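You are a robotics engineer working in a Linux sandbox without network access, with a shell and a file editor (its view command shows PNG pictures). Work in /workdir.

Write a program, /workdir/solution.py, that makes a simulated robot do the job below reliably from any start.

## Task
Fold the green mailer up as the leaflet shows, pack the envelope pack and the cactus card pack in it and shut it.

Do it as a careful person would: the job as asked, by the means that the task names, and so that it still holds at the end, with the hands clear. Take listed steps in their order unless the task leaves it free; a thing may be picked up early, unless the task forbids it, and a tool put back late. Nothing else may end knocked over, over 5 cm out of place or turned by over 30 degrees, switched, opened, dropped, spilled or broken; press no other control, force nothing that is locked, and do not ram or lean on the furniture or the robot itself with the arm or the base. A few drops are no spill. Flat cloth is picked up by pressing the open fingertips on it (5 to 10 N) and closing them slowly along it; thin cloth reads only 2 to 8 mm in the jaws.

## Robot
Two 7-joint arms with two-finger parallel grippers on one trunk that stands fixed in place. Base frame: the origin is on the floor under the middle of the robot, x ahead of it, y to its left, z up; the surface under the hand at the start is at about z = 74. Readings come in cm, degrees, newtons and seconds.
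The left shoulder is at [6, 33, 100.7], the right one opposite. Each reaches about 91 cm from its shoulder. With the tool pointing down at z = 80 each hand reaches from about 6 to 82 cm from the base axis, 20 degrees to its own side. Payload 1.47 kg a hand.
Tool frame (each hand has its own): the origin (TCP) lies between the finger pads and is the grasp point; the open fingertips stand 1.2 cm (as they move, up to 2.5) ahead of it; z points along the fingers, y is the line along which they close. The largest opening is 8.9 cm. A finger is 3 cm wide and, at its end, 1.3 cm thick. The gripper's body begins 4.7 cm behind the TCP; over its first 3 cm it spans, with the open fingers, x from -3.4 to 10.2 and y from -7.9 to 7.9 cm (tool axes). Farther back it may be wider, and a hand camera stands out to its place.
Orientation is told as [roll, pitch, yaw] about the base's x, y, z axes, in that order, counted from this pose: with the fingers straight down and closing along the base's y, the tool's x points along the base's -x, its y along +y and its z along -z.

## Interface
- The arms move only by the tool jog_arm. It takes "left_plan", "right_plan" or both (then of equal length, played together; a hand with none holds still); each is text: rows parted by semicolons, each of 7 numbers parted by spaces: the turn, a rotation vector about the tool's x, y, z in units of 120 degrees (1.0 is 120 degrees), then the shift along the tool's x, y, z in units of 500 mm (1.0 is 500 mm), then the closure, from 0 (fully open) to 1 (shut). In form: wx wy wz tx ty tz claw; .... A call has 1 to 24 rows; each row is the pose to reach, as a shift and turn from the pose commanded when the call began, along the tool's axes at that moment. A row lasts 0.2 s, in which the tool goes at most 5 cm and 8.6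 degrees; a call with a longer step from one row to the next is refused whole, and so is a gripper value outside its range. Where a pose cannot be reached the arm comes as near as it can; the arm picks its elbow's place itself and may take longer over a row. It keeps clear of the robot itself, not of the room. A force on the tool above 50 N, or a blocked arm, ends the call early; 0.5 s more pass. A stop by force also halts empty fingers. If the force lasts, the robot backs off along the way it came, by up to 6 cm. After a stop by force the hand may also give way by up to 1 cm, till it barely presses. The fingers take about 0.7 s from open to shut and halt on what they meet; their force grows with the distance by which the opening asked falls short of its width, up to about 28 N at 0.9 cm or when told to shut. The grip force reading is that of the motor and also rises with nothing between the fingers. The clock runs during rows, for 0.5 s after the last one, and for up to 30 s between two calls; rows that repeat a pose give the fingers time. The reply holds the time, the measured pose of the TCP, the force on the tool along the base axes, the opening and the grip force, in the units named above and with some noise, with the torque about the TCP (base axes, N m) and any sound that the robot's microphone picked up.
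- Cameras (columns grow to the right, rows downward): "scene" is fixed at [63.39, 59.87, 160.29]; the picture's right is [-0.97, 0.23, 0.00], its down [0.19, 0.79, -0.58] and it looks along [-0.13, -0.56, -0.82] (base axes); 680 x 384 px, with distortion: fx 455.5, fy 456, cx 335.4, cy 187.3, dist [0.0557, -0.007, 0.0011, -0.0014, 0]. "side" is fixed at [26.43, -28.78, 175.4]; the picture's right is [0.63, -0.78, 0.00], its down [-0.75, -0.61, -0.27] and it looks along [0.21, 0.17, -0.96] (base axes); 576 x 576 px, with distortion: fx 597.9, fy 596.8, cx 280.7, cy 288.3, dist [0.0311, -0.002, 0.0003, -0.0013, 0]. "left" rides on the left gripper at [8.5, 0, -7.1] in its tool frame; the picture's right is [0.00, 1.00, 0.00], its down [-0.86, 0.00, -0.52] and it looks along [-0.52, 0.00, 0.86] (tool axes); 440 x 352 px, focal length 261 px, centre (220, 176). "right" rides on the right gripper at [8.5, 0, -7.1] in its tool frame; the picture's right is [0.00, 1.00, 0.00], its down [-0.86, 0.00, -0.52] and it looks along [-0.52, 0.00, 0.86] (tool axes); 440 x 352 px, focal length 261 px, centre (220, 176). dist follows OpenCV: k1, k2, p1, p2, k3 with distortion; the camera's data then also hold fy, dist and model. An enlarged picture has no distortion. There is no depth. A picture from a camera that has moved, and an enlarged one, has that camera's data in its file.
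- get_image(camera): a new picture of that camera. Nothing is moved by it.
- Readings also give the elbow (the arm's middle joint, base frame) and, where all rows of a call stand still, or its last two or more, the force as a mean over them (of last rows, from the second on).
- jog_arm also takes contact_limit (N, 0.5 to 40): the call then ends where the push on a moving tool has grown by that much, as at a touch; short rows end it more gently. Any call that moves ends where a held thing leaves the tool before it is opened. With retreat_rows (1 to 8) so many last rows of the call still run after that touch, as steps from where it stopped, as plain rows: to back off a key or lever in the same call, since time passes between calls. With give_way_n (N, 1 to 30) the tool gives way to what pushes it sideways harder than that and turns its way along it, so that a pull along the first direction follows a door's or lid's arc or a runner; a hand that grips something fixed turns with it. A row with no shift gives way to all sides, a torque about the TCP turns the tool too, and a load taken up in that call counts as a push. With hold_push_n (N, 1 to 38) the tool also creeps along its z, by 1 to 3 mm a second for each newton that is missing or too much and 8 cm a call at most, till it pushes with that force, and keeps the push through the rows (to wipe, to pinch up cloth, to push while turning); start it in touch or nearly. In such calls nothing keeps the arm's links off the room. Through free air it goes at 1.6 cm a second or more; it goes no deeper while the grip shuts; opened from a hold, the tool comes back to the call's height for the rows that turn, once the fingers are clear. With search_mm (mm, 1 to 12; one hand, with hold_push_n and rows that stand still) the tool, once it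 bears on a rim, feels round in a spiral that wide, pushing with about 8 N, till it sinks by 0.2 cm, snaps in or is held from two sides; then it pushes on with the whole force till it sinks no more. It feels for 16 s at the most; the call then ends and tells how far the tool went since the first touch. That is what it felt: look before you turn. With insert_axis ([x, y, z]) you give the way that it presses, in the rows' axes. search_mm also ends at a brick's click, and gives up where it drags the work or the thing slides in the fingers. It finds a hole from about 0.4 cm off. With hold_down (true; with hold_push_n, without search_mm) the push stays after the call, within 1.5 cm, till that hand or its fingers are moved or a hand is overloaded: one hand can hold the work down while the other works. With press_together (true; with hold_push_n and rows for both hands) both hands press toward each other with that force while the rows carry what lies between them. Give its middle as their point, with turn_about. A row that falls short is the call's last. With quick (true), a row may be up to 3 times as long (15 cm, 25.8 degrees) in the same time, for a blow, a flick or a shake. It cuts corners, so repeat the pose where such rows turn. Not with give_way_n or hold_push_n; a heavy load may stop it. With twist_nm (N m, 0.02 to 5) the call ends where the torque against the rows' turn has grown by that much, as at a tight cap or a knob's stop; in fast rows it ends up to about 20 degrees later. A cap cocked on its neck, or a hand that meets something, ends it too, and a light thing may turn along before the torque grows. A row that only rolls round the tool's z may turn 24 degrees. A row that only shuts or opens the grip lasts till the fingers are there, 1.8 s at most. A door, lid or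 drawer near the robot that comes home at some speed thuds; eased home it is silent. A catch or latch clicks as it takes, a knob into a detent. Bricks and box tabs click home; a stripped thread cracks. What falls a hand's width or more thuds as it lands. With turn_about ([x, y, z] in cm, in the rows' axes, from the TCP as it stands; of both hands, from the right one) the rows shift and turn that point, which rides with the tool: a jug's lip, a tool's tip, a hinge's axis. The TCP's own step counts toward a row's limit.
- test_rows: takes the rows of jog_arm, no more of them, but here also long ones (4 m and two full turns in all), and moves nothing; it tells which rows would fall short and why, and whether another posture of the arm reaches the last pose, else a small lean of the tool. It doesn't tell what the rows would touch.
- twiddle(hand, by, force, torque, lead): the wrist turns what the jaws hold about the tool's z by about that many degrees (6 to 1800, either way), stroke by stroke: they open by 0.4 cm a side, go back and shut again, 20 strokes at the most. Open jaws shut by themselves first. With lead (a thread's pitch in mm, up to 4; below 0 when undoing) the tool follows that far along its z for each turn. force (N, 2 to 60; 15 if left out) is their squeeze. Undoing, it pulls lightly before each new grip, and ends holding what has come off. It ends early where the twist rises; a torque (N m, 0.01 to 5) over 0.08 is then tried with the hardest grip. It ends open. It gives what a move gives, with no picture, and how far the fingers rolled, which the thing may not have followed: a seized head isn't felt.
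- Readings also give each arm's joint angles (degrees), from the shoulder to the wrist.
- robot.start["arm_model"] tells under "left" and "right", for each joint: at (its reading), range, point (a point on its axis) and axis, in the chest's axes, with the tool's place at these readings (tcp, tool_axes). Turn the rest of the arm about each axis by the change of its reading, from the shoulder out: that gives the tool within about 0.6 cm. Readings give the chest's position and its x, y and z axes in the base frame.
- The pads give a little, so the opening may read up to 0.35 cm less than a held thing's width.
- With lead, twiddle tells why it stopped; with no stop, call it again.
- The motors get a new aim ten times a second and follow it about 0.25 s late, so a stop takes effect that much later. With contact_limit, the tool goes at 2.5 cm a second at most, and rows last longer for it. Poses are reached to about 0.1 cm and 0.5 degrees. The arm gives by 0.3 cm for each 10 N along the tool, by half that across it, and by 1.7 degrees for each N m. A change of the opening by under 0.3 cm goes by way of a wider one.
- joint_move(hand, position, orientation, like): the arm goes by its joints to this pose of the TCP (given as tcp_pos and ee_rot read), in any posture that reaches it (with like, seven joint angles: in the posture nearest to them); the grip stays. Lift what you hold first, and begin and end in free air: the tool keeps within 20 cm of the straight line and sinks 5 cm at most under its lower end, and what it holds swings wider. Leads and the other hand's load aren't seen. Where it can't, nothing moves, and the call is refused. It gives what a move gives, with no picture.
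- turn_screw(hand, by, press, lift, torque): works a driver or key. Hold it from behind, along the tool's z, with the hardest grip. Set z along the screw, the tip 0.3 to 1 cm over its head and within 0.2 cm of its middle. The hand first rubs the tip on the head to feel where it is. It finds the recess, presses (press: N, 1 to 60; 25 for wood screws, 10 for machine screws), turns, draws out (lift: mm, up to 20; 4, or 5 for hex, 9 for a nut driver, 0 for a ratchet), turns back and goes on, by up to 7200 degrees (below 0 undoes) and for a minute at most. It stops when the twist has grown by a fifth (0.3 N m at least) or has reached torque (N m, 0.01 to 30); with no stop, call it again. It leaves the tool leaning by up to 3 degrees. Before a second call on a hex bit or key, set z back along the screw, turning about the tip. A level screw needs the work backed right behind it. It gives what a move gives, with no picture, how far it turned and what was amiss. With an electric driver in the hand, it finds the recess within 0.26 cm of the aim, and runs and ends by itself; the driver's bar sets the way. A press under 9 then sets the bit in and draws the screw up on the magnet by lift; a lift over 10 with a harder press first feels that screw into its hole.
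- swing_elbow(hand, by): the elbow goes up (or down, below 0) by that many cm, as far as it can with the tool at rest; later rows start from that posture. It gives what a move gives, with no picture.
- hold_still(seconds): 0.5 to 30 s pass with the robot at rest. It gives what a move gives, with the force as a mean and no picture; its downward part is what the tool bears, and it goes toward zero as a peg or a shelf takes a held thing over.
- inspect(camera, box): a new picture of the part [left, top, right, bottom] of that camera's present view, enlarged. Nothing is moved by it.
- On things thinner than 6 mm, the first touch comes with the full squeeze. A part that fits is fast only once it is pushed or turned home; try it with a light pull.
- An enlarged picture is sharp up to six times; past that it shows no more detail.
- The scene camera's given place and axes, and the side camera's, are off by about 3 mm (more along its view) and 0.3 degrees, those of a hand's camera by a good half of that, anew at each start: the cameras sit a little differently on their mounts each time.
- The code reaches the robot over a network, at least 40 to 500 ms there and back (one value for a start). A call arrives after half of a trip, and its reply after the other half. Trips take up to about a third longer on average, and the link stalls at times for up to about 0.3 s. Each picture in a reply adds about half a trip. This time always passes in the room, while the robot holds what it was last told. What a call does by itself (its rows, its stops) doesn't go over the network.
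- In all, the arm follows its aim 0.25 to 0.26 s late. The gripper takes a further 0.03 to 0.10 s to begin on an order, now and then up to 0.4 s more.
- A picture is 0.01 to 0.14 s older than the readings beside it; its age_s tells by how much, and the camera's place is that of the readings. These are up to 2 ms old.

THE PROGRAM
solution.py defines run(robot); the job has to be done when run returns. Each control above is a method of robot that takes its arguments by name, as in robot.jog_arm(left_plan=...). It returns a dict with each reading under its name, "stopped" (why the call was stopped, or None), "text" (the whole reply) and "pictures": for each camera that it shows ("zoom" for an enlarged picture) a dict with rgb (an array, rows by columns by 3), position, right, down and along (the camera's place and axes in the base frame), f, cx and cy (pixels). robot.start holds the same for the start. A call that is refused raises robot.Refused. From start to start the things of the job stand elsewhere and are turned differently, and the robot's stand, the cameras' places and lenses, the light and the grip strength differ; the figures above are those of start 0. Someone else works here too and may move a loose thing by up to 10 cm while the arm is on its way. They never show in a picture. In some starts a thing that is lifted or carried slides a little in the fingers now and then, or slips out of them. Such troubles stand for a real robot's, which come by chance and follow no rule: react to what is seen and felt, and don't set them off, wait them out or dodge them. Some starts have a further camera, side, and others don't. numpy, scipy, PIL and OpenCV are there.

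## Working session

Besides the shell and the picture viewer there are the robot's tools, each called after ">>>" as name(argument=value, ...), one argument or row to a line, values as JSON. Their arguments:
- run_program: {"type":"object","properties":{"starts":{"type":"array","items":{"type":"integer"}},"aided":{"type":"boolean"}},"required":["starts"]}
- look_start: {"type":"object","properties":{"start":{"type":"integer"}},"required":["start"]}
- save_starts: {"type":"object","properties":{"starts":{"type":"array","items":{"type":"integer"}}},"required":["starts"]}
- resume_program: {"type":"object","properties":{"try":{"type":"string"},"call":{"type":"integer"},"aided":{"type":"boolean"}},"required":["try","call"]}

Start 0 reads:
t: 0.0
left_tcp_pos: [44.34, 13.09, 101.48]
left_ee_rot: [0.1, -0.1, 0.1]
left_ft_force: [0.3, 0.2, -0.6]
left_torque: [0.0, 0.01, 0.02]
left_grip_width: 8.86
left_grasp_force: 0.0
left_joint angles: [44.6, -9.1, -16.1, 118.4, -2.7, 70.4, -150.4]
left_elbow: [7.31, 33.81, 130.38]
right_tcp_pos: [42.66, -17.86, 100.06]
right_ee_rot: [0.2, -0.1, 0.0]
right_ft_force: [0.5, -0.4, 0.6]
right_torque: [-0.02, -0.02, -0.01]
right_grip_width: 8.85
right_grasp_force: 0.0
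right_joint angles: [82.1, -26.0, -51.2, 126.1, -21.0, 72.0, -139.4]
right_elbow: [8.84, -43.24, 128.5]
chest position: [-0.04, -0.03, 100.77]
chest axes: [[1.0, 0.0004, 0.0], [-0.0004, 1.0, 0.0], [0.0, 0.0, 1.0]]
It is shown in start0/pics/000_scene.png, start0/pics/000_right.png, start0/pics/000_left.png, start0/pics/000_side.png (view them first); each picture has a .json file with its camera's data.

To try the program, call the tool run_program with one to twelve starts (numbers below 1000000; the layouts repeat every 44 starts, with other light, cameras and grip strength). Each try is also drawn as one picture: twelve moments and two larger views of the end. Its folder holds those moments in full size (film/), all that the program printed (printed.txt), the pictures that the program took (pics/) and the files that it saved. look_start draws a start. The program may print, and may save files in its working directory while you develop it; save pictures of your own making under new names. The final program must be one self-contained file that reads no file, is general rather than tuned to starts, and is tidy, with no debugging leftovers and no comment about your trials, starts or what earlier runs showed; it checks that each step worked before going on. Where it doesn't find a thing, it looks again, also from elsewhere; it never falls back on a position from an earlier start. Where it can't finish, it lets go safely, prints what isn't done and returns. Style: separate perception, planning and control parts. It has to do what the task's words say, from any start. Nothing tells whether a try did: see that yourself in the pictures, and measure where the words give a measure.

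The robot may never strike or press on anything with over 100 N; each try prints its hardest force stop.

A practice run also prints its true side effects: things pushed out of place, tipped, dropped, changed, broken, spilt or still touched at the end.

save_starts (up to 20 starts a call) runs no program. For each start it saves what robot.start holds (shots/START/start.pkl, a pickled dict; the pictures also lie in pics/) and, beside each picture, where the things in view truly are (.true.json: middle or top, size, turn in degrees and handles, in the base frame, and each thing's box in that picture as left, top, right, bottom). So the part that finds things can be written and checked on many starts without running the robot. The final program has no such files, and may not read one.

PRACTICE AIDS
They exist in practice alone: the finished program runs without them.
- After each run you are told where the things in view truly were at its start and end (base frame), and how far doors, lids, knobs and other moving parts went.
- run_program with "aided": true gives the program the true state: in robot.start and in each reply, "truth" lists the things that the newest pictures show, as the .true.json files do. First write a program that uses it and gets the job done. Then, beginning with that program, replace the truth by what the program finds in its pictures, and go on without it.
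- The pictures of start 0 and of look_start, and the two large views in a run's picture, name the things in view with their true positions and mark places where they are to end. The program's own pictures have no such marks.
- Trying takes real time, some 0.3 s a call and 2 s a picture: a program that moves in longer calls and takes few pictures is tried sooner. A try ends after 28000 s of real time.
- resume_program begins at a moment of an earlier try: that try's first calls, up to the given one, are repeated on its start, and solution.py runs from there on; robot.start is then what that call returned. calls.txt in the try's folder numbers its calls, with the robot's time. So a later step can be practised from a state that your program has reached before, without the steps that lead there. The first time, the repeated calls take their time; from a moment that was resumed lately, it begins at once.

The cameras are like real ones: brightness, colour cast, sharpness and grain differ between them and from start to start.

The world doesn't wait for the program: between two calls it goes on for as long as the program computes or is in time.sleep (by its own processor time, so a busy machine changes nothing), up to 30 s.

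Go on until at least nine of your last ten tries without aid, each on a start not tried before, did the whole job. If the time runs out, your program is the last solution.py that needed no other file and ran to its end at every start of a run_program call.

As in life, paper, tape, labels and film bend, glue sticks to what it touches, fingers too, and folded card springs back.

```bash
cd /workdir; ls -laR . | head -60; cat start0/pics/*.json; nproc; free -g; python3 -V
```

```text
.:
total 16
drwxr-xr-x  4 agent agent 4096 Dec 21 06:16 .
drwxr-xr-x 22 root  root  4096 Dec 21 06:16 ..
drwxr-xr-x  2 agent agent 4096 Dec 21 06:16 pics
drwxr-xr-x  3 agent agent 4096 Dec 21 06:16 start0

./pics:
total 8
drwxr-xr-x 2 agent agent 4096 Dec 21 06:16 .
drwxr-xr-x 4 agent agent 4096 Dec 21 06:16 ..

./start0:
total 12
drwxr-xr-x 3 agent agent 4096 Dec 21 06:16 .
drwxr-xr-x 4 agent agent 4096 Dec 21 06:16 ..
drwxr-xr-x 2 agent agent 4096 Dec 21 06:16 pics

./start0/pics:
total 1196
drwxr-xr-x 2 agent agent   4096 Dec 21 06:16 .
drwxr-xr-x 3 agent agent   4096 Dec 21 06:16 ..
-rw-r--r-- 1 agent agent    191 Jan  1  1970 000_left.json
-rw-r--r-- 1 agent agent 198494 Jan  1  1970 000_left.png
-rw-r--r-- 1 agent agent    194 Jan  1  1970 000_right.json
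-rw-r--r-- 1 agent agent 204375 Jan  1  1970 000_right.png
-rw-r--r-- 1 agent agent    272 Jan  1  1970 000_scene.json
-rw-r--r-- 1 agent agent 343378 Jan  1  1970 000_scene.png
-rw-r--r-- 1 agent agent    273 Jan  1  1970 000_side.json
-rw-r--r-- 1 agent agent 448798 Jan  1  1970 000_side.png
{"position": [35.77, 13.22, 108.71], "right": [-0.0012, 1.0, 0.0014], "down": [0.8562, 0.0003, 0.5165], "along": [0.5165, 0.0019, -0.8562], "f": 261.2, "cx": 220.0, "cy": 176.0, "age_s": 0.1}{"position": [34.14, -17.83, 107.22], "right": [-0.0015, 1.0, 0.0016], "down": [0.8551, 0.0005, 0.5184], "along": [0.5184, 0.0021, -0.8551], "f": 261.2, "cx": 220.0, "cy": 176.0, "age_s": 0.106}{"position": [63.39, 59.87, 160.29], "right": [-0.9725, 0.2327, 0.0], "down": [0.19, 0.7941, -0.5774], "along": [-0.1344, -0.5615, -0.8165], "f": 455.5, "cx": 335.4, "cy": 187.3, "fy": 456.0, "dist": [0.0557, -0.007, 0.0011, -0.0014, 0], "model": "radial", "age_s": 0.098}{"position": [26.43, -28.78, 175.4], "right": [0.6303, -0.7764, 0.0], "down": [-0.7478, -0.6071, -0.269], "along": [0.2088, 0.1695, -0.9631], "f": 597.9, "cx": 280.7, "cy": 288.3, "fy": 596.8, "dist": [0.0311, -0.002, 0.0003, -0.0013, 0], "model": "radial", "age_s": 0.084}2
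               total        used        free      shared  buff/cache   available
Mem:               3           0           3           0           0           3
Swap:              0           0           0
Python 3.13.15
```

View /workdir/start0/pics/000_scene.png

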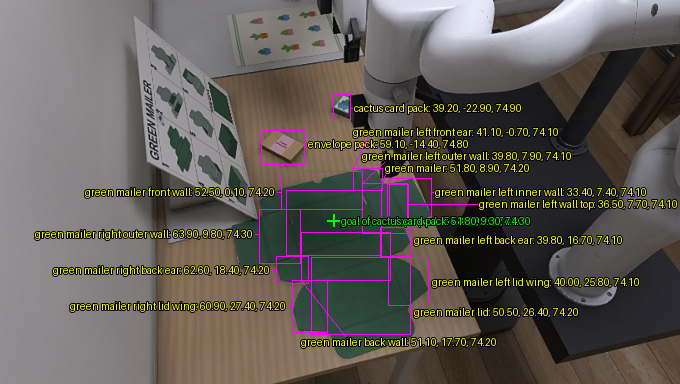

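View /workdir/start0/pics/000_side.png

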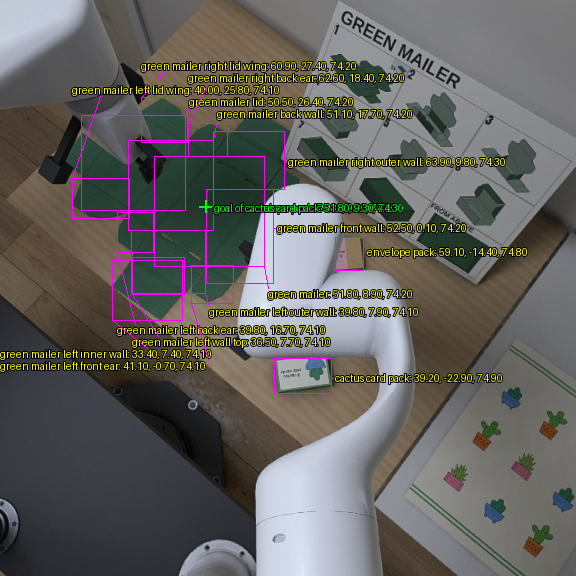

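View /workdir/start0/pics/000_left.png

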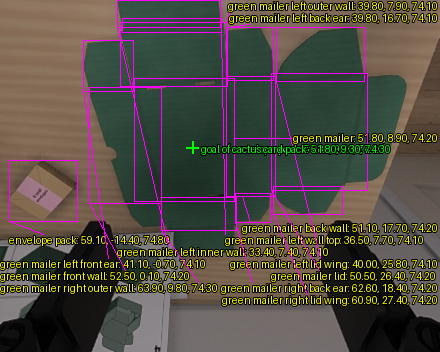

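View /workdir/start0/pics/000_right.png

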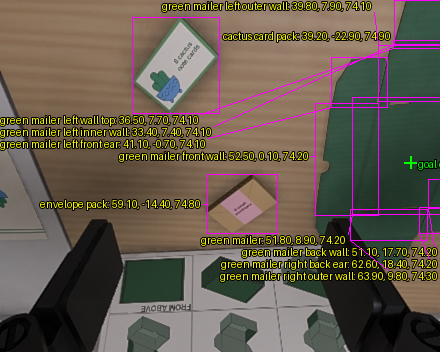

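>>> save_starts(
  starts=[0,1,2,3,4,5,6,7,8,9,10,11,12,13,14,15,16,17,18,19],
)

```text
shots/0: start.pkl, pics/000_scene.true.json, pics/000_right.true.json, pics/000_left.true.json, pics/000_side.true.json
shots/1: start.pkl, pics/000_scene.true.json, pics/000_right.true.json, pics/000_left.true.json, pics/000_side.true.json
shots/2: start.pkl, pics/000_scene.true.json, pics/000_right.true.json, pics/000_left.true.json, pics/000_side.true.json
shots/3: start.pkl, pics/000_scene.true.json, pics/000_right.true.json, pics/000_left.true.json, pics/000_side.true.json
shots/4: start.pkl, pics/000_scene.true.json, pics/000_right.true.json, pics/000_left.true.json, pics/000_side.true.json
shots/5: start.pkl, pics/000_scene.true.json, pics/000_right.true.json, pics/000_left.true.json, pics/000_side.true.json
shots/6: start.pkl, pics/000_scene.true.json, pics/000_right.true.json, pics/000_left.true.json, pics/000_side.true.json
shots/7: start.pkl, pics/000_scene.true.json, pics/000_right.true.json, pics/000_left.true.json, pics/000_side.true.json
shots/8: start.pkl, pics/000_scene.true.json, pics/000_right.true.json, pics/000_left.true.json, pics/000_side.true.json
shots/9: start.pkl, pics/000_scene.true.json, pics/000_right.true.json, pics/000_left.true.json, pics/000_side.true.json
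shots/10: start.pkl, pics/000_scene.true.json, pics/000_right.true.json, pics/000_left.true.json, pics/000_side.true.json
shots/11: start.pkl, pics/000_scene.true.json, pics/000_right.true.json, pics/000_left.true.json, pics/000_side.true.json
shots/12: start.pkl, pics/000_scene.true.json, pics/000_right.true.json, pics/000_left.true.json, pics/000_side.true.json
shots/13: start.pkl, pics/000_scene.true.json, pics/000_right.true.json, pics/000_left.true.json, pics/000_side.true.json
shots/14: start.pkl, pics/000_scene.true.json, pics/000_right.true.json, pics/000_left.true.json, pics/000_side.true.json
shots/15: start.pkl, pics/000_scene.true.json, pics/000_right.true.json, pics/000_left.true.json, pics/000_side.true.json
shots/16: start.pkl, pics/000_scene.true.json, pics/000_right.true.json, pics/000_left.true.json, pics/000_side.true.json
shots/17: start.pkl, pics/000_scene.true.json, pics/000_right.true.json, pics/000_left.true.json, pics/000_side.true.json
shots/18: start.pkl, pics/000_scene.true.json, pics/000_right.true.json, pics/000_left.true.json, pics/000_side.true.json
shots/19: start.pkl, pics/000_scene.true.json, pics/000_right.true.json, pics/000_left.true.json, pics/000_side.true.json
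```

```bash
cd /workdir; ls shots/0/pics; cat shots/0/pics/000_scene.true.json | python3 -m json.tool --compact | head -c 9000; python3 -c "
import pickle
d=pickle.load(open('shots/0/start.pkl','rb'))
for k,v in d.items():
    if k!='pictures': print(k,':',v)
print({k:list(v) for k,v in d['pictures'].items()})
"
```

```text
000_left.json
000_left.png
000_left.true.json
000_right.json
000_right.png
000_right.true.json
000_scene.json
000_scene.png
000_scene.true.json
000_side.json
000_side.png
000_side.true.json
{"time_s":0.0,"things":[{"name":"green mailer","centre":[51.8,8.9,74.2],"size":[18.1,11.7,0.2],"yaw":4.0,"tilt":0,"foot_top_z":[74.0,74.3],"box":[286,190,381,255]},{"name":"envelope pack","centre":[59.1,-14.4,74.8],"size":[9.2,5.8,1.6],"yaw":133.0,"tilt":0,"foot_top_z":[74.0,75.6],"box":[261,130,304,164]},{"name":"green mailer inside","top":[51.8,9.3,74.3],"size":[14.2,9.1],"yaw":4.0},{"name":"cactus card pack","centre":[39.2,-22.9,74.9],"size":[8.8,5.5,1.8],"yaw":137.0,"tilt":0,"foot_top_z":[74.0,75.8],"box":[333,94,350,119]},{"name":"green mailer left back ear","centre":[39.8,16.7,74.1],"handles":[[37.7,16.1,74.1]],"moves":"turns","axis":[-0.08,1.0,0.0],"pivot":[42.3,17.1,74.1],"now":0.1,"shut_open":[90.0,0.0],"box":[380,227,410,256]},{"name":"green mailer left outer wall","centre":[39.8,7.9,74.1],"moves":"turns","axis":[-0.08,1.0,0.0],"pivot":[42.8,8.2,74.1],"now":0.3,"shut_open":[90.0,0.0],"box":[362,183,407,233]},{"name":"green mailer back wall","centre":[51.1,17.7,74.2],"moves":"turns","axis":[1.0,0.08,0.01],"pivot":[51.4,14.7,74.2],"now":-0.1,"shut_open":[90.0,0.0],"box":[301,232,390,280]},{"name":"green mailer left wall top","centre":[36.5,7.7,74.1],"moves":"turns","axis":[-0.08,1.0,0.0],"pivot":[36.8,7.7,74.1],"now":0.1,"shut_open":[90.0,0.0],"box":[387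,184,408,224]},{"name":"green mailer left inner wall","centre":[33.4,7.4,74.1],"handles":[[31.2,7.3,74.1]],"moves":"turns","axis":[-0.08,1.0,0.0],"pivot":[36.3,7.7,74.1],"now":0.1,"shut_open":[90.0,0.0],"box":[389,178,431,223]},{"name":"green mailer left lid wing","centre":[40.0,25.8,74.1],"handles":[[37.8,26.8,74.1]],"moves":"turns","axis":[-0.08,1.0,0.0],"pivot":[42.3,25.7,74.1],"now":0.3,"shut_open":[90.0,0.0],"box":[388,257,428,305]},{"name":"green mailer left front ear","centre":[41.1,-0.7,74.1],"handles":[[39.0,-0.4,74.1]],"moves":"turns","axis":[-0.08,1.0,0.0],"pivot":[43.7,-0.7,74.1],"now":0.1,"shut_open":[90.0,0.0],"box":[353,168,382,190]},{"name":"green mailer lid","centre":[50.5,26.4,74.2],"moves":"turns","axis":[1.0,0.08,0.01],"pivot":[50.9,20.7,74.2],"now":-0.0,"shut_open":[90.0,0.0],"box":[311,257,410,334]},{"name":"green mailer front wall","centre":[52.5,0.1,74.2],"moves":"turns","axis":[-1.0,-0.08,-0.01],"pivot":[52.3,3.0,74.2],"now":0.0,"shut_open":[90.0,0.0],"box":[281,171,362,209]},{"name":"green mailer right back ear","centre":[62.6,18.4,74.2],"handles":[[64.6,18.2,74.3]],"moves":"turns","axis":[0.08,-1.0,0.0],"pivot":[60.0,18.4,74.2],"now":-0.0,"shut_open":[90.0,0.0],"box":[276,256,308,283]},{"name":"green mailer right outer wall","centre":[63.9,9.8,74.3],"moves":"turns","axis":[0.08,-1.0,0.0],"pivot":[60.9,9.6,74.2],"now":0.7,"shut_open":[90.0,0.0],"box":[259,209,300,263]},{"name":"green mailer right lid wing","centre":[60.9,27.4,74.2],"handles":[[63.0,28.8,74.2]],"moves":"turns","axis":[0.08,-1.0,0.0],"pivot":[58.7,27.0,74.2],"now":-0.0,"shut_open":[90.0,0.0],"box":[292,280,327,332]}]}
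stopped : None
text : t: 0.0
left_tcp_pos: [44.34, 13.09, 101.48]
left_ee_rot: [0.1, -0.1, 0.1]
left_ft_force: [0.3, 0.2, -0.6]
left_torque: [0.0, 0.01, 0.02]
left_grip_width: 8.86
left_grasp_force: 0.0
left_joint angles: [44.6, -9.1, -16.1, 118.4, -2.7, 70.4, -150.4]
left_elbow: [7.31, 33.81, 130.38]
right_tcp_pos: [42.66, -17.86, 100.06]
right_ee_rot: [0.2, -0.1, 0.0]
right_ft_force: [0.5, -0.4, 0.6]
right_torque: [-0.02, -0.02, -0.01]
right_grip_width: 8.85
right_grasp_force: 0.0
right_joint angles: [82.1, -26.0, -51.2, 126.1, -21.0, 72.0, -139.4]
right_elbow: [8.84, -43.24, 128.5]
chest position: [-0.04, -0.03, 100.77]
chest axes: [[1.0, 0.0004, 0.0], [-0.0004, 1.0, 0.0], [0.0, 0.0, 1.0]]
t : 0.0
left_tcp_pos : [44.34, 13.09, 101.48]
left_ee_rot : [0.1, -0.1, 0.1]
left_ft_force : [0.3, 0.2, -0.6]
left_torque : [0.0, 0.01, 0.02]
left_grip_width : 8.86
left_grasp_force : 0.0
left_joint angles : [44.6, -9.1, -16.1, 118.4, -2.7, 70.4, -150.4]
left_elbow : [7.31, 33.81, 130.38]
right_tcp_pos : [42.66, -17.86, 100.06]
right_ee_rot : [0.2, -0.1, 0.0]
right_ft_force : [0.5, -0.4, 0.6]
right_torque : [-0.02, -0.02, -0.01]
right_grip_width : 8.85
right_grasp_force : 0.0
right_joint angles : [82.1, -26.0, -51.2, 126.1, -21.0, 72.0, -139.4]
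right_elbow : [8.84, -43.24, 128.5]
chest position : [-0.04, -0.03, 100.77]
chest axes : [[1.0, 0.0004, 0.0], [-0.0004, 1.0, 0.0], [0.0, 0.0, 1.0]]
{'scene': ['position', 'right', 'down', 'along', 'f', 'cx', 'cy', 'fy', 'dist', 'model', 'age_s', 'rgb'], 'right': ['position', 'right', 'down', 'along', 'f', 'cx', 'cy', 'age_s', 'rgb'], 'left': ['position', 'right', 'down', 'along', 'f', 'cx', 'cy', 'age_s', 'rgb'], 'side': ['position', 'right', 'down', 'along', 'f', 'cx', 'cy', 'fy', 'dist', 'model', 'age_s', 'rgb']}
```

View /workdir/shots/0/pics/000_scene.png

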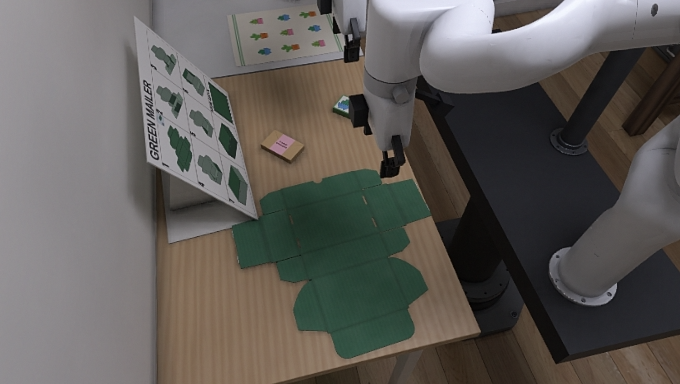

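```bash
cd /workdir; cat > sheet.py <<'E'
import sys
from PIL import Image, ImageDraw
def sheet(files,out,cols,scale=1.0,labels=None):
    ims=[Image.open(f).convert('RGB') for f in files]
    w=int(max(i.width for i in ims)*scale);h=int(max(i.height for i in ims)*scale)
    rows=(len(ims)+cols-1)//cols
    S=Image.new('RGB',(w*cols,h*rows))
    for k,i in enumerate(ims):
        j=i.resize((int(i.width*scale),int(i.height*scale)),Image.LANCZOS)
        ImageDraw.Draw(j).text((3,3),labels[k] if labels else files[k][-32:],fill=(255,255,0))
        S.paste(j,((k%cols)*w,(k//cols)*h))
    S.save(out)
if __name__=='__main__':
    sheet(sys.argv[4:],sys.argv[1],int(sys.argv[2]),float(sys.argv[3]))
E
mkdir -p v; python3 sheet.py v/a.png 3 0.8 $(for i in 1 2 3 4 5 6 7 8 9 10 11 12; do echo shots/$i/pics/000_scene.png; done)
python3 - <<'E'
import json,glob
for s in range(20):
    T={}
    for f in glob.glob(f'/workdir/shots/{s}/pics/*.true.json'):
        for t in json.load(open(f))['things']: T[t['name']]=t
    print(s,len(T),[(n[:14],t['centre'],t['size'],t['yaw']) for n,t in T.items() if 'size' in t and 'centre' in t], T['green mailer inside']['size'])
E
cat > solution.py <<'E'
def run(robot):
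    print(robot.start.keys())
    print(robot.start.get('arm_model'))
    print(robot.start.get('truth'))
    r=robot.inspect(camera='side',box=[290,0,576,286])
    r=robot.inspect(camera='side',box=[310,20,440,150])
    r=robot.inspect(camera='side',box=[380,60,510,190])
    r=robot.inspect(camera='side',box=[446,100,576,230])
    r=robot.inspect(camera='side',box=[290,100,420,230])
    r=robot.inspect(camera='side',box=[390,160,520,290])
    print({k:(v if k!='pictures' else {c:{a:(b if a!='rgb' else b.shape) for a,b in p.items()} for c,p in v.items()}) for k,v in r.items()})
    print(dir(robot))
E
```

```text
0 16 [('green mailer', [51.8, 8.9, 74.2], [18.1, 11.7, 0.2], 4.0), ('envelope pack', [59.1, -14.4, 74.8], [9.2, 5.8, 1.6], 133.0), ('cactus card pa', [39.2, -22.9, 74.9], [8.8, 5.5, 1.8], 137.0)] [14.2, 9.1]
1 16 [('green mailer', [53.9, 11.4, 74.2], [18.1, 11.7, 0.2], -116.0), ('envelope pack', [64.4, -21.3, 74.8], [9.2, 5.8, 1.6], 106.0), ('cactus card pa', [43.5, -22.8, 74.9], [8.8, 5.5, 1.8], -164.0)] [14.2, 9.1]
2 16 [('green mailer', [43.6, 23.2, 74.1], [18.1, 11.7, 0.2], -62.0), ('envelope pack', [56.8, -2.8, 74.8], [9.2, 5.8, 1.6], -124.0), ('cactus card pa', [42.1, -8.2, 74.9], [8.8, 5.5, 1.8], -73.0)] [14.2, 9.1]
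3 16 [('green mailer', [60.2, 31.1, 74.2], [18.1, 11.7, 0.2], -116.0), ('envelope pack', [47.6, -1.7, 74.8], [9.2, 5.8, 1.6], 79.0), ('cactus card pa', [57.2, -13.8, 74.9], [8.8, 5.5, 1.8], -152.0), ('mailer leaflet', [82.3, -6.9, 87.3], [42.0, 19.3, 26.5], -98.0)] [14.2, 9.1]
4 16 [('green mailer', [52.6, 8.0, 74.2], [18.1, 11.7, 0.2], -119.0), ('envelope pack', [54.9, -24.9, 74.8], [9.2, 5.8, 1.6], -127.0), ('cactus card pa', [33.4, -19.6, 74.9], [8.8, 5.5, 1.8], 130.0), ('mailer leaflet', [73.4, -16.8, 87.3], [42.0, 19.3, 26.5], -91.0)] [14.2, 9.1]
5 16 [('green mailer', [58.9, 26.1, 74.2], [18.1, 11.7, 0.2], -134.0), ('envelope pack', [62.0, -6.3, 74.8], [9.2, 5.8, 1.6], -111.0), ('cactus card pa', [48.4, -17.4, 74.9], [8.8, 5.5, 1.8], -145.0)] [14.2, 9.1]
6 16 [('green mailer', [47.8, 14.5, 74.1], [18.1, 11.7, 0.2], -88.0), ('envelope pack', [54.3, -16.0, 74.8], [9.2, 5.8, 1.6], -169.0), ('cactus card pa', [60.9, -26.8, 74.9], [8.8, 5.5, 1.8], 49.0)] [14.2, 9.1]
7 14 [('green mailer', [63.8, 27.3, 74.1], [18.1, 11.7, 0.2], 164.0), ('envelope pack', [60.3, -19.0, 74.8], [9.2, 5.8, 1.6], 129.0), ('cactus card pa', [45.8, -23.1, 74.9], [8.8, 5.5, 1.8], -59.0)] [14.2, 9.1]
8 16 [('green mailer', [62.2, 20.2, 74.1], [18.1, 11.7, 0.2], -79.0), ('envelope pack', [70.1, -18.9, 74.8], [9.2, 5.8, 1.6], -143.0), ('cactus card pa', [57.6, -24.2, 74.9], [8.8, 5.5, 1.8], -114.0)] [14.2, 9.1]
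9 16 [('green mailer', [50.6, 24.8, 74.1], [18.1, 11.7, 0.2], -61.0), ('envelope pack', [47.2, -15.6, 74.8], [9.2, 5.8, 1.6], 44.0), ('cactus card pa', [60.2, -2.8, 74.9], [8.8, 5.5, 1.8], 18.0)] [14.2, 9.1]
10 16 [('green mailer', [43.7, 13.9, 74.1], [18.1, 11.7, 0.2], -79.0), ('envelope pack', [49.0, -15.3, 74.8], [9.2, 5.8, 1.6], -35.0), ('cactus card pa', [37.1, -19.8, 74.9], [8.8, 5.5, 1.8], -63.0), ('mailer leaflet', [73.9, -19.0, 87.3], [42.0, 19.3, 26.5], -90.0)] [14.2, 9.1]
11 16 [('green mailer', [59.4, 13.9, 74.2], [18.1, 11.7, 0.2], -117.0), ('envelope pack', [50.2, -14.4, 74.8], [9.2, 5.8, 1.6], 69.0), ('cactus card pa', [64.6, -23.8, 74.9], [8.8, 5.5, 1.8], -85.0)] [14.2, 9.1]
12 16 [('green mailer', [57.0, 29.0, 74.2], [18.1, 11.7, 0.2], -119.0), ('envelope pack', [63.5, -4.6, 74.8], [9.2, 5.8, 1.6], -167.0), ('cactus card pa', [60.5, -16.9, 74.9], [8.8, 5.5, 1.8], 134.0)] [14.2, 9.1]
13 16 [('green mailer', [57.1, 23.3, 74.1], [18.1, 11.7, 0.2], -80.0), ('envelope pack', [64.9, -12.1, 74.8], [9.2, 5.8, 1.6], -168.0), ('cactus card pa', [51.4, -7.0, 74.9], [8.8, 5.5, 1.8], -39.0)] [14.2, 9.1]
14 16 [('green mailer', [49.9, 33.8, 74.2], [18.1, 11.7, 0.2], -6.0), ('envelope pack', [57.4, 2.7, 74.8], [9.2, 5.8, 1.6], -12.0), ('cactus card pa', [41.2, -7.0, 74.9], [8.8, 5.5, 1.8], -114.0), ('mailer leaflet', [77.0, 8.9, 87.3], [42.0, 19.3, 26.5], -88.0)] [14.2, 9.1]
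15 16 [('green mailer', [57.0, 4.7, 74.1], [18.1, 11.7, 0.2], -74.0), ('envelope pack', [61.6, -25.7, 74.8], [9.2, 5.8, 1.6], 67.0), ('cactus card pa', [49.9, -28.3, 74.9], [8.8, 5.5, 1.8], 142.0)] [14.2, 9.1]
16 16 [('green mailer', [52.5, 29.4, 74.2], [18.1, 11.7, 0.2], -122.0), ('envelope pack', [53.9, -5.7, 74.8], [9.2, 5.8, 1.6], 61.0), ('cactus card pa', [47.0, -18.1, 74.9], [8.8, 5.5, 1.8], -33.0), ('mailer leaflet', [77.4, -8.0, 87.3], [42.0, 19.3, 26.5], -99.0)] [14.2, 9.1]
17 16 [('green mailer', [53.9, 11.3, 74.2], [18.1, 11.7, 0.2], -73.0), ('envelope pack', [55.9, -30.8, 74.8], [9.2, 5.8, 1.6], 70.0), ('cactus card pa', [41.7, -18.3, 74.9], [8.8, 5.5, 1.8], -73.0), ('mailer leaflet', [77.9, -17.1, 87.3], [42.0, 19.3, 26.5], -93.0)] [14.2, 9.1]
18 16 [('green mailer', [46.6, 29.8, 74.2], [18.1, 11.7, 0.2], -110.0), ('envelope pack', [51.1, -17.1, 74.8], [9.2, 5.8, 1.6], -24.0), ('cactus card pa', [47.8, -4.7, 74.9], [8.8, 5.5, 1.8], -96.0), ('mailer leaflet', [77.6, -6.7, 87.3], [42.0, 19.3, 26.5], -91.0)] [14.2, 9.1]
19 16 [('green mailer', [41.2, 26.7, 74.1], [18.1, 11.7, 0.2], -107.0), ('envelope pack', [49.5, -3.7, 74.8], [9.2, 5.8, 1.6], -171.0), ('cactus card pa', [49.2, -16.5, 74.9], [8.8, 5.5, 1.8], -76.0)] [14.2, 9.1]
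```

View /workdir/v/a.png

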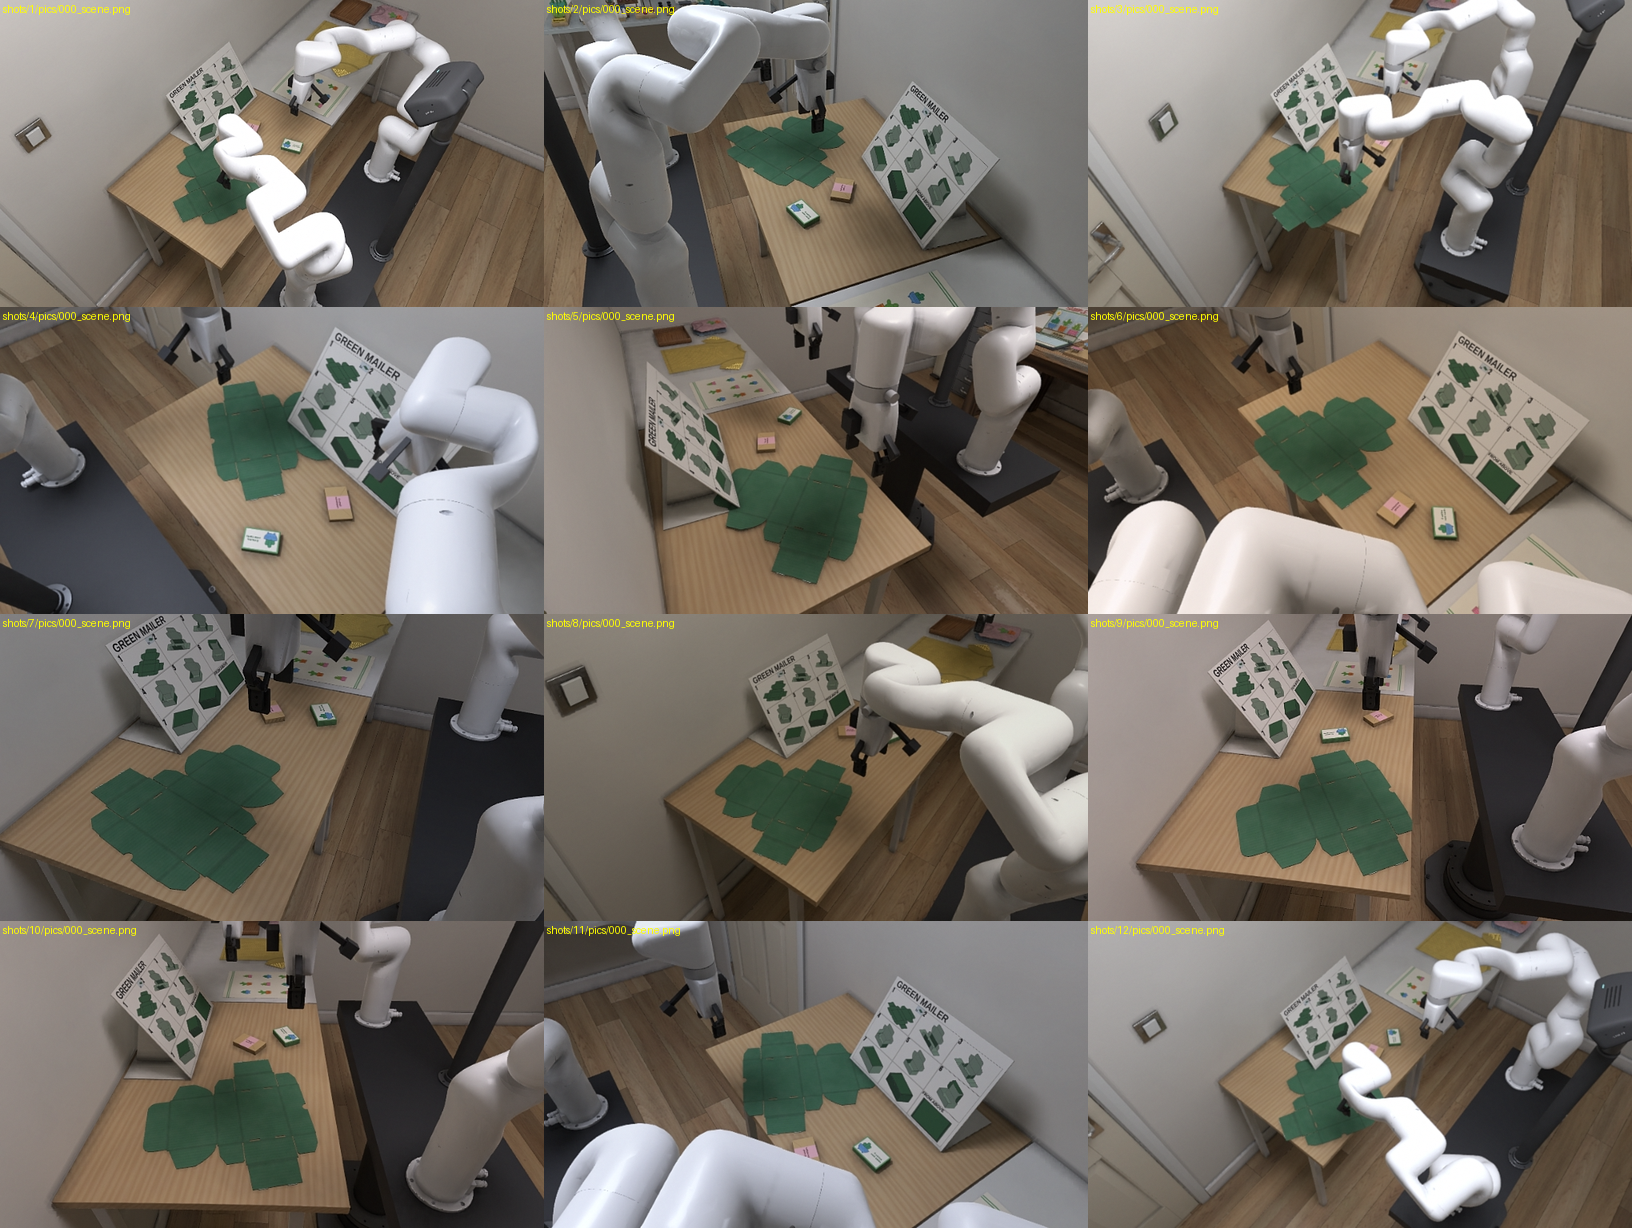

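>>> run_program(
  starts=[0],
  aided=true,
)

```text
start 0: the program ran to its end; ended at 2 s after 6 calls; force stops 0; side effects: none; picture: runs/002_start0/film.png
truly, at the start (base frame, cm): green mailer middle [51.8, 8.9, 74.2], turned 4.0 degrees; envelope pack middle [59.1, -14.4, 74.8], turned 133.0 degrees; green mailer inside top [51.8, 9.3, 74.3], turned 4.0 degrees; cactus card pack middle [39.2, -22.9, 74.9], turned 137.0 degrees; green mailer left back ear middle [39.8, 16.7, 74.1], turned to 0.1 degrees (shut 90.0, open 0.0); green mailer left outer wall middle [39.8, 7.9, 74.1], turned to 0.3 degrees (shut 90.0, open 0.0); green mailer back wall middle [51.1, 17.7, 74.2], turned to -0.1 degrees (shut 90.0, open 0.0); green mailer left wall top middle [36.5, 7.7, 74.1], turned to 0.1 degrees (shut 90.0, open 0.0); green mailer left inner wall middle [33.4, 7.4, 74.1], turned to 0.1 degrees (shut 90.0, open 0.0); green mailer left lid wing middle [40.0, 25.8, 74.1], turned to 0.3 degrees (shut 90.0, open 0.0); green mailer left front ear middle [41.1, -0.7, 74.1], turned to 0.1 degrees (shut 90.0, open 0.0); green mailer lid middle [50.5, 26.4, 74.2], turned to -0.0 degrees (shut 90.0, open 0.0); green mailer front wall middle [52.5, 0.1, 74.2], turned to 0.0 degrees (shut 90.0, open 0.0); green mailer right back ear middle [62.6, 18.4, 74.2], turned to -0.0 degrees (shut 90.0, open 0.0); green mailer right outer wall middle [63.9, 9.8, 74.3], turned to 0.7 degrees (shut 90.0, open 0.0); green mailer right lid wing middle [60.9, 27.4, 74.2], turned to -0.0 degrees (shut 90.0, open 0.0)
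truly, at the end (base frame, cm): green mailer middle [51.8, 8.9, 74.2], turned 4.0 degrees; envelope pack middle [59.1, -14.4, 74.8], turned 133.0 degrees; green mailer inside top [51.8, 9.3, 74.3], turned 4.0 degrees; cactus card pack middle [39.2, -22.9, 74.9], turned 137.0 degrees; green mailer left back ear middle [39.8, 16.7, 74.1], turned to 0.1 degrees (shut 90.0, open 0.0); green mailer left outer wall middle [39.8, 7.9, 74.1], turned to 0.3 degrees (shut 90.0, open 0.0); green mailer back wall middle [51.1, 17.7, 74.2], turned to -0.1 degrees (shut 90.0, open 0.0); green mailer left wall top middle [36.5, 7.7, 74.1], turned to 0.1 degrees (shut 90.0, open 0.0); green mailer left inner wall middle [33.4, 7.4, 74.1], turned to 0.1 degrees (shut 90.0, open 0.0); green mailer left lid wing middle [40.0, 25.8, 74.1], turned to 0.3 degrees (shut 90.0, open 0.0); green mailer left front ear middle [41.1, -0.7, 74.1], turned to 0.1 degrees (shut 90.0, open 0.0); green mailer lid middle [50.5, 26.4, 74.2], turned to -0.0 degrees (shut 90.0, open 0.0); green mailer front wall middle [52.5, 0.1, 74.2], turned to 0.0 degrees (shut 90.0, open 0.0); green mailer right back ear middle [62.6, 18.4, 74.2], turned to -0.0 degrees (shut 90.0, open 0.0); green mailer right outer wall middle [63.9, 9.8, 74.3], turned to 0.7 degrees (shut 90.0, open 0.0); green mailer right lid wing middle [60.9, 27.4, 74.2], turned to -0.0 degrees (shut 90.0, open 0.0)
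truly, parts that move: green mailer left back ear turns from 90 (shut) to 0 (open) degrees: 0.1 at the start, 0.1 to 0.1 on the way, 0.1 at the end; green mailer left outer wall turns from 90 (shut) to 0 (open) degrees: 0.3 at the start, 0.3 to 0.3 on the way, 0.3 at the end; green mailer back wall turns from 90 (shut) to 0 (open) degrees: -0.1 at the start, -0.1 to -0.1 on the way, -0.1 at the end; green mailer left wall top turns from 90 (shut) to 0 (open) degrees: 0.1 at the start, 0.1 to 0.1 on the way, 0.1 at the end; green mailer left inner wall turns from 90 (shut) to 0 (open) degrees: 0.1 at the start, 0.1 to 0.1 on the way, 0.1 at the end; green mailer left lid wing turns from 90 (shut) to 0 (open) degrees: 0.3 at the start, 0.3 to 0.3 on the way, 0.3 at the end; green mailer left front ear turns from 90 (shut) to 0 (open) degrees: 0.1 at the start, 0.1 to 0.1 on the way, 0.1 at the end; green mailer lid turns from 90 (shut) to 0 (open) degrees: -0 at the start, -0 to -0 on the way, -0 at the end
op', 'centre': [36.5, 7.7, 74.1], 'moves': 'turns', 'axis': [-0.08, 1.0, 0.0], 'pivot': [36.8, 7.7, 74.1], 'now': 0.1, 'shut_open': [90.0, 0.0]}, {'name': 'green mailer left inner wall', 'centre': [33.4, 7.4, 74.1], 'handles': [[31.2, 7.3, 74.1]], 'moves': 'turns', 'axis': [-0.08, 1.0, 0.0], 'pivot': [36.3, 7.7, 74.1], 'now': 0.1, 'shut_open': [90.0, 0.0]}, {'name': 'green mailer left lid wing', 'centre': [40.0, 25.8, 74.1], 'handles': [[37.8, 26.8, 74.1]], 'moves': 'turns', 'axis': [-0.08, 1.0, 0.0], 'pivot': [42.3, 25.7, 74.1], 'now': 0.3, 'shut_open': [90.0, 0.0]}, {'name': 'green mailer left front ear', 'centre': [41.1, -0.7, 74.1], 'handles': [[39.0, -0.4, 74.1]], 'moves': 'turns', 'axis': [-0.08, 1.0, 0.0], 'pivot': [43.7, -0.7, 74.1], 'now': 0.1, 'shut_open': [90.0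, 0.0]}, {'name': 'green mailer lid', 'centre': [50.5, 26.4, 74.2], 'moves': 'turns', 'axis': [1.0, 0.08, 0.01], 'pivot': [50.9, 20.7, 74.2], 'now': -0.0, 'shut_open': [90.0, 0.0]}, {'name': 'green mailer front wall', 'centre': [52.5, 0.1, 74.2], 'moves': 'turns', 'axis': [-1.0, -0.08, -0.01], 'pivot': [52.3, 3.0, 74.2], 'now': 0.0, 'shut_open': [90.0, 0.0]}, {'name': 'green mailer right back ear', 'centre': [62.6, 18.4, 74.2], 'handles': [[64.6, 18.2, 74.3]], 'moves': 'turns', 'axis': [0.08, -1.0, 0.0], 'pivot': [60.0, 18.4, 74.2], 'now': -0.0, 'shut_open': [90.0, 0.0]}, {'name': 'green mailer right outer wall', 'centre': [63.9, 9.8, 74.3], 'moves': 'turns', 'axis': [0.08, -1.0, 0.0], 'pivot': [60.9, 9.6, 74.2], 'now': 0.7, 'shut_open': [90.0, 0.0]}, {'name': 'green mailer right lid wing', 'centre': [60.9, 27.4, 74.2], 'handles': [[63.0, 28.8, 74.2]], 'moves': 'turns', 'axis': [0.08, -1.0, 0.0], 'pivot': [58.7, 27.0, 74.2], 'now': -0.0, 'shut_open': [90.0, 0.0]}], 'pictures': {'zoom': {'position': array([ 26.43, -28.78, 175.4 ]), 'right': array([ 0.6303, -0.7764,  0.    ]), 'down': array([-0.7478, -0.6071, -0.269 ]), 'along': array([ 0.2088,  0.1695, -0.9631]), 'f': 2648.2, 'cx': -482.2, 'cy': 568.3, 'age_s': 0.082, 'rgb': (576, 576, 3)}}}
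['Refused', '__class__', '__delattr__', '__dict__', '__dir__', '__doc__', '__eq__', '__firstlineno__', '__format__', '__ge__', '__getattr__', '__getattribute__', '__getstate__', '__gt__', '__hash__', '__init__', '__init_subclass__', '__le__', '__lt__', '__module__', '__ne__', '__new__', '__reduce__', '__reduce_ex__', '__repr__', '__setattr__', '__sizeof__', '__static_attributes__', '__str__', '__subclasshook__', '__weakref__', '_answer', '_n', 'start']
```

```bash
cd /workdir; ls -R runs | head -50; head -c 3500 runs/002_start0/printed.txt; cat runs/002_start0/calls.txt
```

```text
runs:
002_start0

runs/002_start0:
calls.txt
film
film.png
pics
printed.txt
solution.py

runs/002_start0/film:
00_0s.png
01_0s.png
02_0s.png
03_0s.png
04_0s.png
05_0s.png
06_2s.png
07_2s.png
08_2s.png
09_2s.png
10_2s.png
11_2s.png

runs/002_start0/pics:
000_left.json
000_left.png
000_right.json
000_right.png
000_scene.json
000_scene.png
000_side.json
000_side.png
001_zoom.json
001_zoom.png
002_zoom.json
002_zoom.png
003_zoom.json
003_zoom.png
004_zoom.json
004_zoom.png
005_zoom.json
005_zoom.png
006_zoom.json
006_zoom.png
dict_keys(['stopped', 'text', 't', 'left_tcp_pos', 'left_ee_rot', 'left_ft_force', 'left_torque', 'left_grip_width', 'left_grasp_force', 'left_joint angles', 'left_elbow', 'right_tcp_pos', 'right_ee_rot', 'right_ft_force', 'right_torque', 'right_grip_width', 'right_grasp_force', 'right_joint angles', 'right_elbow', 'chest position', 'chest axes', 'truth', 'pictures', 'arm_model'])
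{'left': {'at': [44.61, -9.13, -16.14, 118.41, -2.68, 70.39, -150.41], 'range': [[-175.0, 175.0], [-116.0, 118.0], [-175.0, 175.0], [-3.0, 181.0], [-175.0, 175.0], [-95.0, 178.0], [-175.0, 175.0]], 'point': [[6.0, 33.0, 0.0], [6.0, 33.0, 0.0], [2.69, 36.27, 28.93], [7.26, 33.81, 29.73], [37.76, 16.92, 25.52], [37.76, 16.92, 25.52], [44.37, 13.17, 15.82]], 'axis': [[0.0, 0.0, -1.0], [0.7023, 0.7119, 0.0], [0.113, -0.1115, -0.9873], [0.4792, 0.8766, -0.0441], [-0.8193, 0.4648, 0.3357], [0.4934, 0.8698, -0.0001], [0.0002, 0.0001, 1.0]], 'slides': [False, False, False, False, False, False, False], 'tcp': [44.37, 13.17, 0.84], 'tool_axes': [[-1.0, -0.0005, 0.0002], [-0.0005, 1.0, -0.0001], [-0.0002, -0.0001, -1.0]]}, 'right': {'at': [82.08, -25.95, -51.24, 126.14, -21.04, 71.99, -139.41], 'range': [[-175.0, 175.0], [-116.0, 118.0], [-175.0, 175.0], [-3.0, 181.0], [-175.0, 175.0], [-95.0, 178.0], [-175.0, 175.0]], 'point': [[6.0, -33.0, 0.0], [6.0, -33.0, 0.0], [4.23, -45.7, 26.35], [8.69, -43.34, 27.78], [36.93, -22.79, 24.08], [36.93, -22.79, 24.08], [42.7, -17.84, 14.38]], 'axis': [[0.0, 0.0, 1.0], [-0.9905, 0.1379, 0.0], [-0.0603, -0.4335, 0.8991], [-0.5234, 0.7807, 0.3413], [0.722, 0.6191, -0.309], [-0.651, 0.7591, -0.0002], [0.0003, 0.0, -1.0]], 'slides': [False, False, False, False, False, False, False], 'tcp': [42.71, -17.84, -0.6], 'tool_axes': [[-1.0, -0.0004, -0.0003], [-0.0004, 1.0, 0.0], [0.0003, 0.0, -1.0]]}}
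[{'name': 'green mailer', 'centre': [51.8, 8.9, 74.2], 'size': [18.1, 11.7, 0.2], 'yaw': 4.0, 'tilt': 0, 'foot_top_z': [74.0, 74.3]}, {'name': 'envelope pack', 'centre': [59.1, -14.4, 74.8], 'size': [9.2, 5.8, 1.6], 'yaw': 133.0, 'tilt': 0, 'foot_top_z': [74.0, 75.6]}, {'name': 'green mailer inside', 'top': [51.8, 9.3, 74.3], 'size': [14.2, 9.1], 'yaw': 4.0}, {'name': 'cactus card pack', 'centre': [39.2, -22.9, 74.9], 'size': [8.8, 5.5, 1.8], 'yaw': 137.0, 'tilt': 0, 'foot_top_z': [74.0, 75.8]}, {'name': 'green mailer left back ear', 'centre': [39.8, 16.7, 74.1], 'handles': [[37.7, 16.1, 74.1]], 'moves': 'turns', 'axis': [-0.08, 1.0, 0.0], 'pivot': [42.3, 17.1, 74.1], 'now': 0.1, 'shut_open': [90.0, 0.0]}, {'name': 'green mailer left outer wall', 'centre': [39.8, 7.9, 74.1], 'moves': 'turns', 'axis': [-0.08, 1.0, 0.0], 'pivot': [42.8, 8.2, 74.1], 'now': 0.3, 'shut_open': [90.0, 0.0]}, {'name': 'green mailer back wall', 'centre': [51.1, 17.7, 74.2], 'moves': 'turns', 'axis': [1.0, 0.08, 0.01], 'pivot': [51.4, 14.7, 74.2], 'now': -0.1, 'shut_open': [90.0, 0.0]}, {'name': 'green mailer left wall top', 'centre': [36.5, 7.7, 74.1], 'moves': 'turns', 'axis': [-0.08, 1.0, 0.0], 'pivot': [36.8, 7.7, 74.1], 'now': 0.1, 'shut_open': [90.0, 0.0]}, {'name': 'green mailer left inner wall', 'centre': [33.4, 7.4, 74.1], 'handles': [[31.2, 7.3, 74.1]], 'moves': 'turns', 'axis': [-0.08, 1.0, 0.0], 'pivot': [36.3, 7.7, 74.1], 'now': 0.1, 'shut_open': [90.0, 0.0]}, {'name': 'green mailer left lid wing', 'centre': [40.0, 25.8, 74.1], 'handles': [[37.8, 26.8, 74.1]], 'moves': 'turns', 'axis': [-0.08, 1.0, 0.0], 'pivot': [42.3, 25.7, 74.1], 'now': 0.3, 'shut_open': [901 0.2 s inspect
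2 0.5 s inspect
3 0.9 s inspect
4 1.3 s inspect
5 1.7 s inspect
6 2.0 s inspect
```

```bash
cd /workdir; cat > solution.py <<'E'
def run(robot):
    r=robot.inspect(camera='scene',box=[390,20,640,270])
    for b in ([430,50,520,140],[480,80,570,170],[530,110,620,200],[405,90,495,180],[450,120,540,210],[500,150,590,240],[395,120,485,210],[430,150,520,240],[470,180,560,270]):
        r=robot.inspect(camera='scene',box=b)
E
```

```text
(no output)
```

>>> run_program(
  starts=[6],
  aided=true,
)

```text
start 6: the program ran to its end; ended at 2 s after 10 calls; force stops 0; side effects: none; picture: runs/003_start6/film.png
truly, at the start (base frame, cm): green mailer middle [47.8, 14.5, 74.1], turned -88.0 degrees; envelope pack middle [54.3, -16.0, 74.8], turned -169.0 degrees; green mailer inside top [48.2, 14.5, 74.2], turned -88.0 degrees; cactus card pack middle [60.9, -26.8, 74.9], turned 49.0 degrees; green mailer front wall middle [38.9, 14.2, 74.1], turned to 0.0 degrees (shut 90.0, open 0.0); green mailer left front ear middle [38.7, 25.6, 74.1], turned to -0.0 degrees (shut 90.0, open 0.0); green mailer left outer wall middle [47.3, 26.6, 74.1], turned to -0.0 degrees (shut 90.0, open 0.0); green mailer back wall middle [56.6, 14.8, 74.1], turned to -0.0 degrees (shut 90.0, open 0.0); green mailer right front ear middle [39.5, 2.7, 74.1], turned to -0.0 degrees (shut 90.0, open 0.0); green mailer right outer wall middle [48.2, 2.4, 74.1], turned to -0.0 degrees (shut 90.0, open 0.0); green mailer left wall top middle [47.2, 29.8, 74.1], turned to 0.0 degrees (shut 90.0, open 0.0); green mailer right wall top middle [48.3, -0.8, 74.1], turned to 0.0 degrees (shut 90.0, open 0.0); green mailer left back ear middle [56.0, 26.2, 74.1], turned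 to 0.0 degrees (shut 90.0, open 0.0); green mailer right back ear middle [56.8, 3.4, 74.1], turned to 0.0 degrees (shut 90.0, open 0.0); green mailer left inner wall middle [47.1, 33.0, 74.1], turned to 0.0 degrees (shut 90.0, open 0.0); green mailer right inner wall middle [48.4, -4.0, 74.1], turned to 0.0 degrees (shut 90.0, open 0.0)
truly, at the end (base frame, cm): green mailer middle [47.8, 14.5, 74.1], turned -88.0 degrees; envelope pack middle [54.3, -16.0, 74.8], turned -169.0 degrees; green mailer inside top [48.2, 14.5, 74.2], turned -88.0 degrees; cactus card pack middle [60.9, -26.8, 74.9], turned 49.0 degrees; green mailer front wall middle [38.9, 14.2, 74.1], turned to 0.0 degrees (shut 90.0, open 0.0); green mailer left front ear middle [38.7, 25.6, 74.1], turned to -0.0 degrees (shut 90.0, open 0.0); green mailer left outer wall middle [47.3, 26.6, 74.1], turned to -0.0 degrees (shut 90.0, open 0.0); green mailer back wall middle [56.6, 14.8, 74.1], turned to -0.0 degrees (shut 90.0, open 0.0); green mailer right front ear middle [39.5, 2.7, 74.1], turned to -0.0 degrees (shut 90.0, open 0.0); green mailer right outer wall middle [48.2, 2.4, 74.1], turned to -0.0 degrees (shut 90.0, open 0.0); green mailer left wall top middle [47.2, 29.8, 74.1], turned to 0.0 degrees (shut 90.0, open 0.0); green mailer right wall top middle [48.3, -0.8, 74.1], turned to 0.0 degrees (shut 90.0, open 0.0); green mailer left back ear middle [56.0, 26.2, 74.1], turned to 0.0 degrees (shut 90.0, open 0.0); green mailer right back ear middle [56.8, 3.4, 74.1], turned to 0.0 degrees (shut 90.0, open 0.0); green mailer left inner wall middle [47.1, 33.0, 74.1], turned to 0.0 degrees (shut 90.0, open 0.0); green mailer right inner wall middle [48.4, -4.0, 74.1], turned to 0.0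 degrees (shut 90.0, open 0.0)
truly, parts that move: green mailer front wall turns from 90 (shut) to 0 (open) degrees: 0 at the start, 0 to 0 on the way, 0 at the end; green mailer left front ear turns from 90 (shut) to 0 (open) degrees: -0 at the start, -0 to -0 on the way, -0 at the end; green mailer left outer wall turns from 90 (shut) to 0 (open) degrees: -0 at the start, -0 to -0 on the way, -0 at the end; green mailer back wall turns from 90 (shut) to 0 (open) degrees: -0 at the start, -0 to -0 on the way, -0 at the end; green mailer right front ear turns from 90 (shut) to 0 (open) degrees: -0 at the start, -0 to -0 on the way, -0 at the end; green mailer right outer wall turns from 90 (shut) to 0 (open) degrees: -0 at the start, -0 to -0 on the way, -0 at the end; green mailer left wall top turns from 90 (shut) to 0 (open) degrees: 0 at the start, 0 to 0 on the way, 0 at the end; green mailer right wall top turns from 90 (shut) to 0 (open) degrees: 0 at the start, 0 to 0 on the way, 0 at the end
```

View /workdir/runs/002_start0/pics/001_zoom.png

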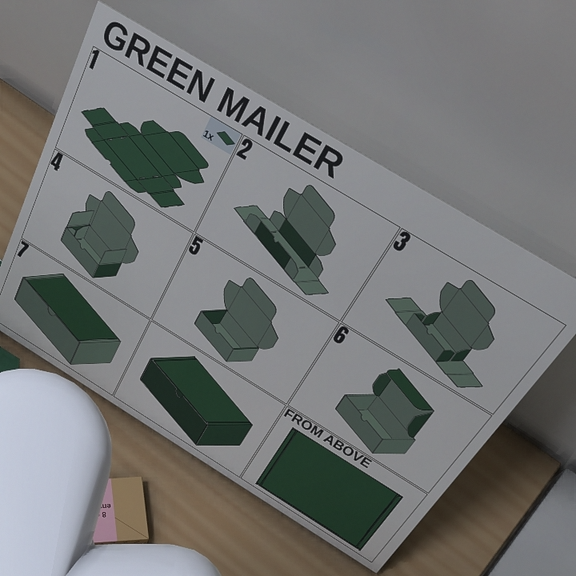

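```bash
cd /workdir; python3 sheet.py v/a.png 3 1.3 runs/003_start6/pics/0{02,03,04,05,06,07,08,09,10}_zoom.png
```

```text
(no output)
```

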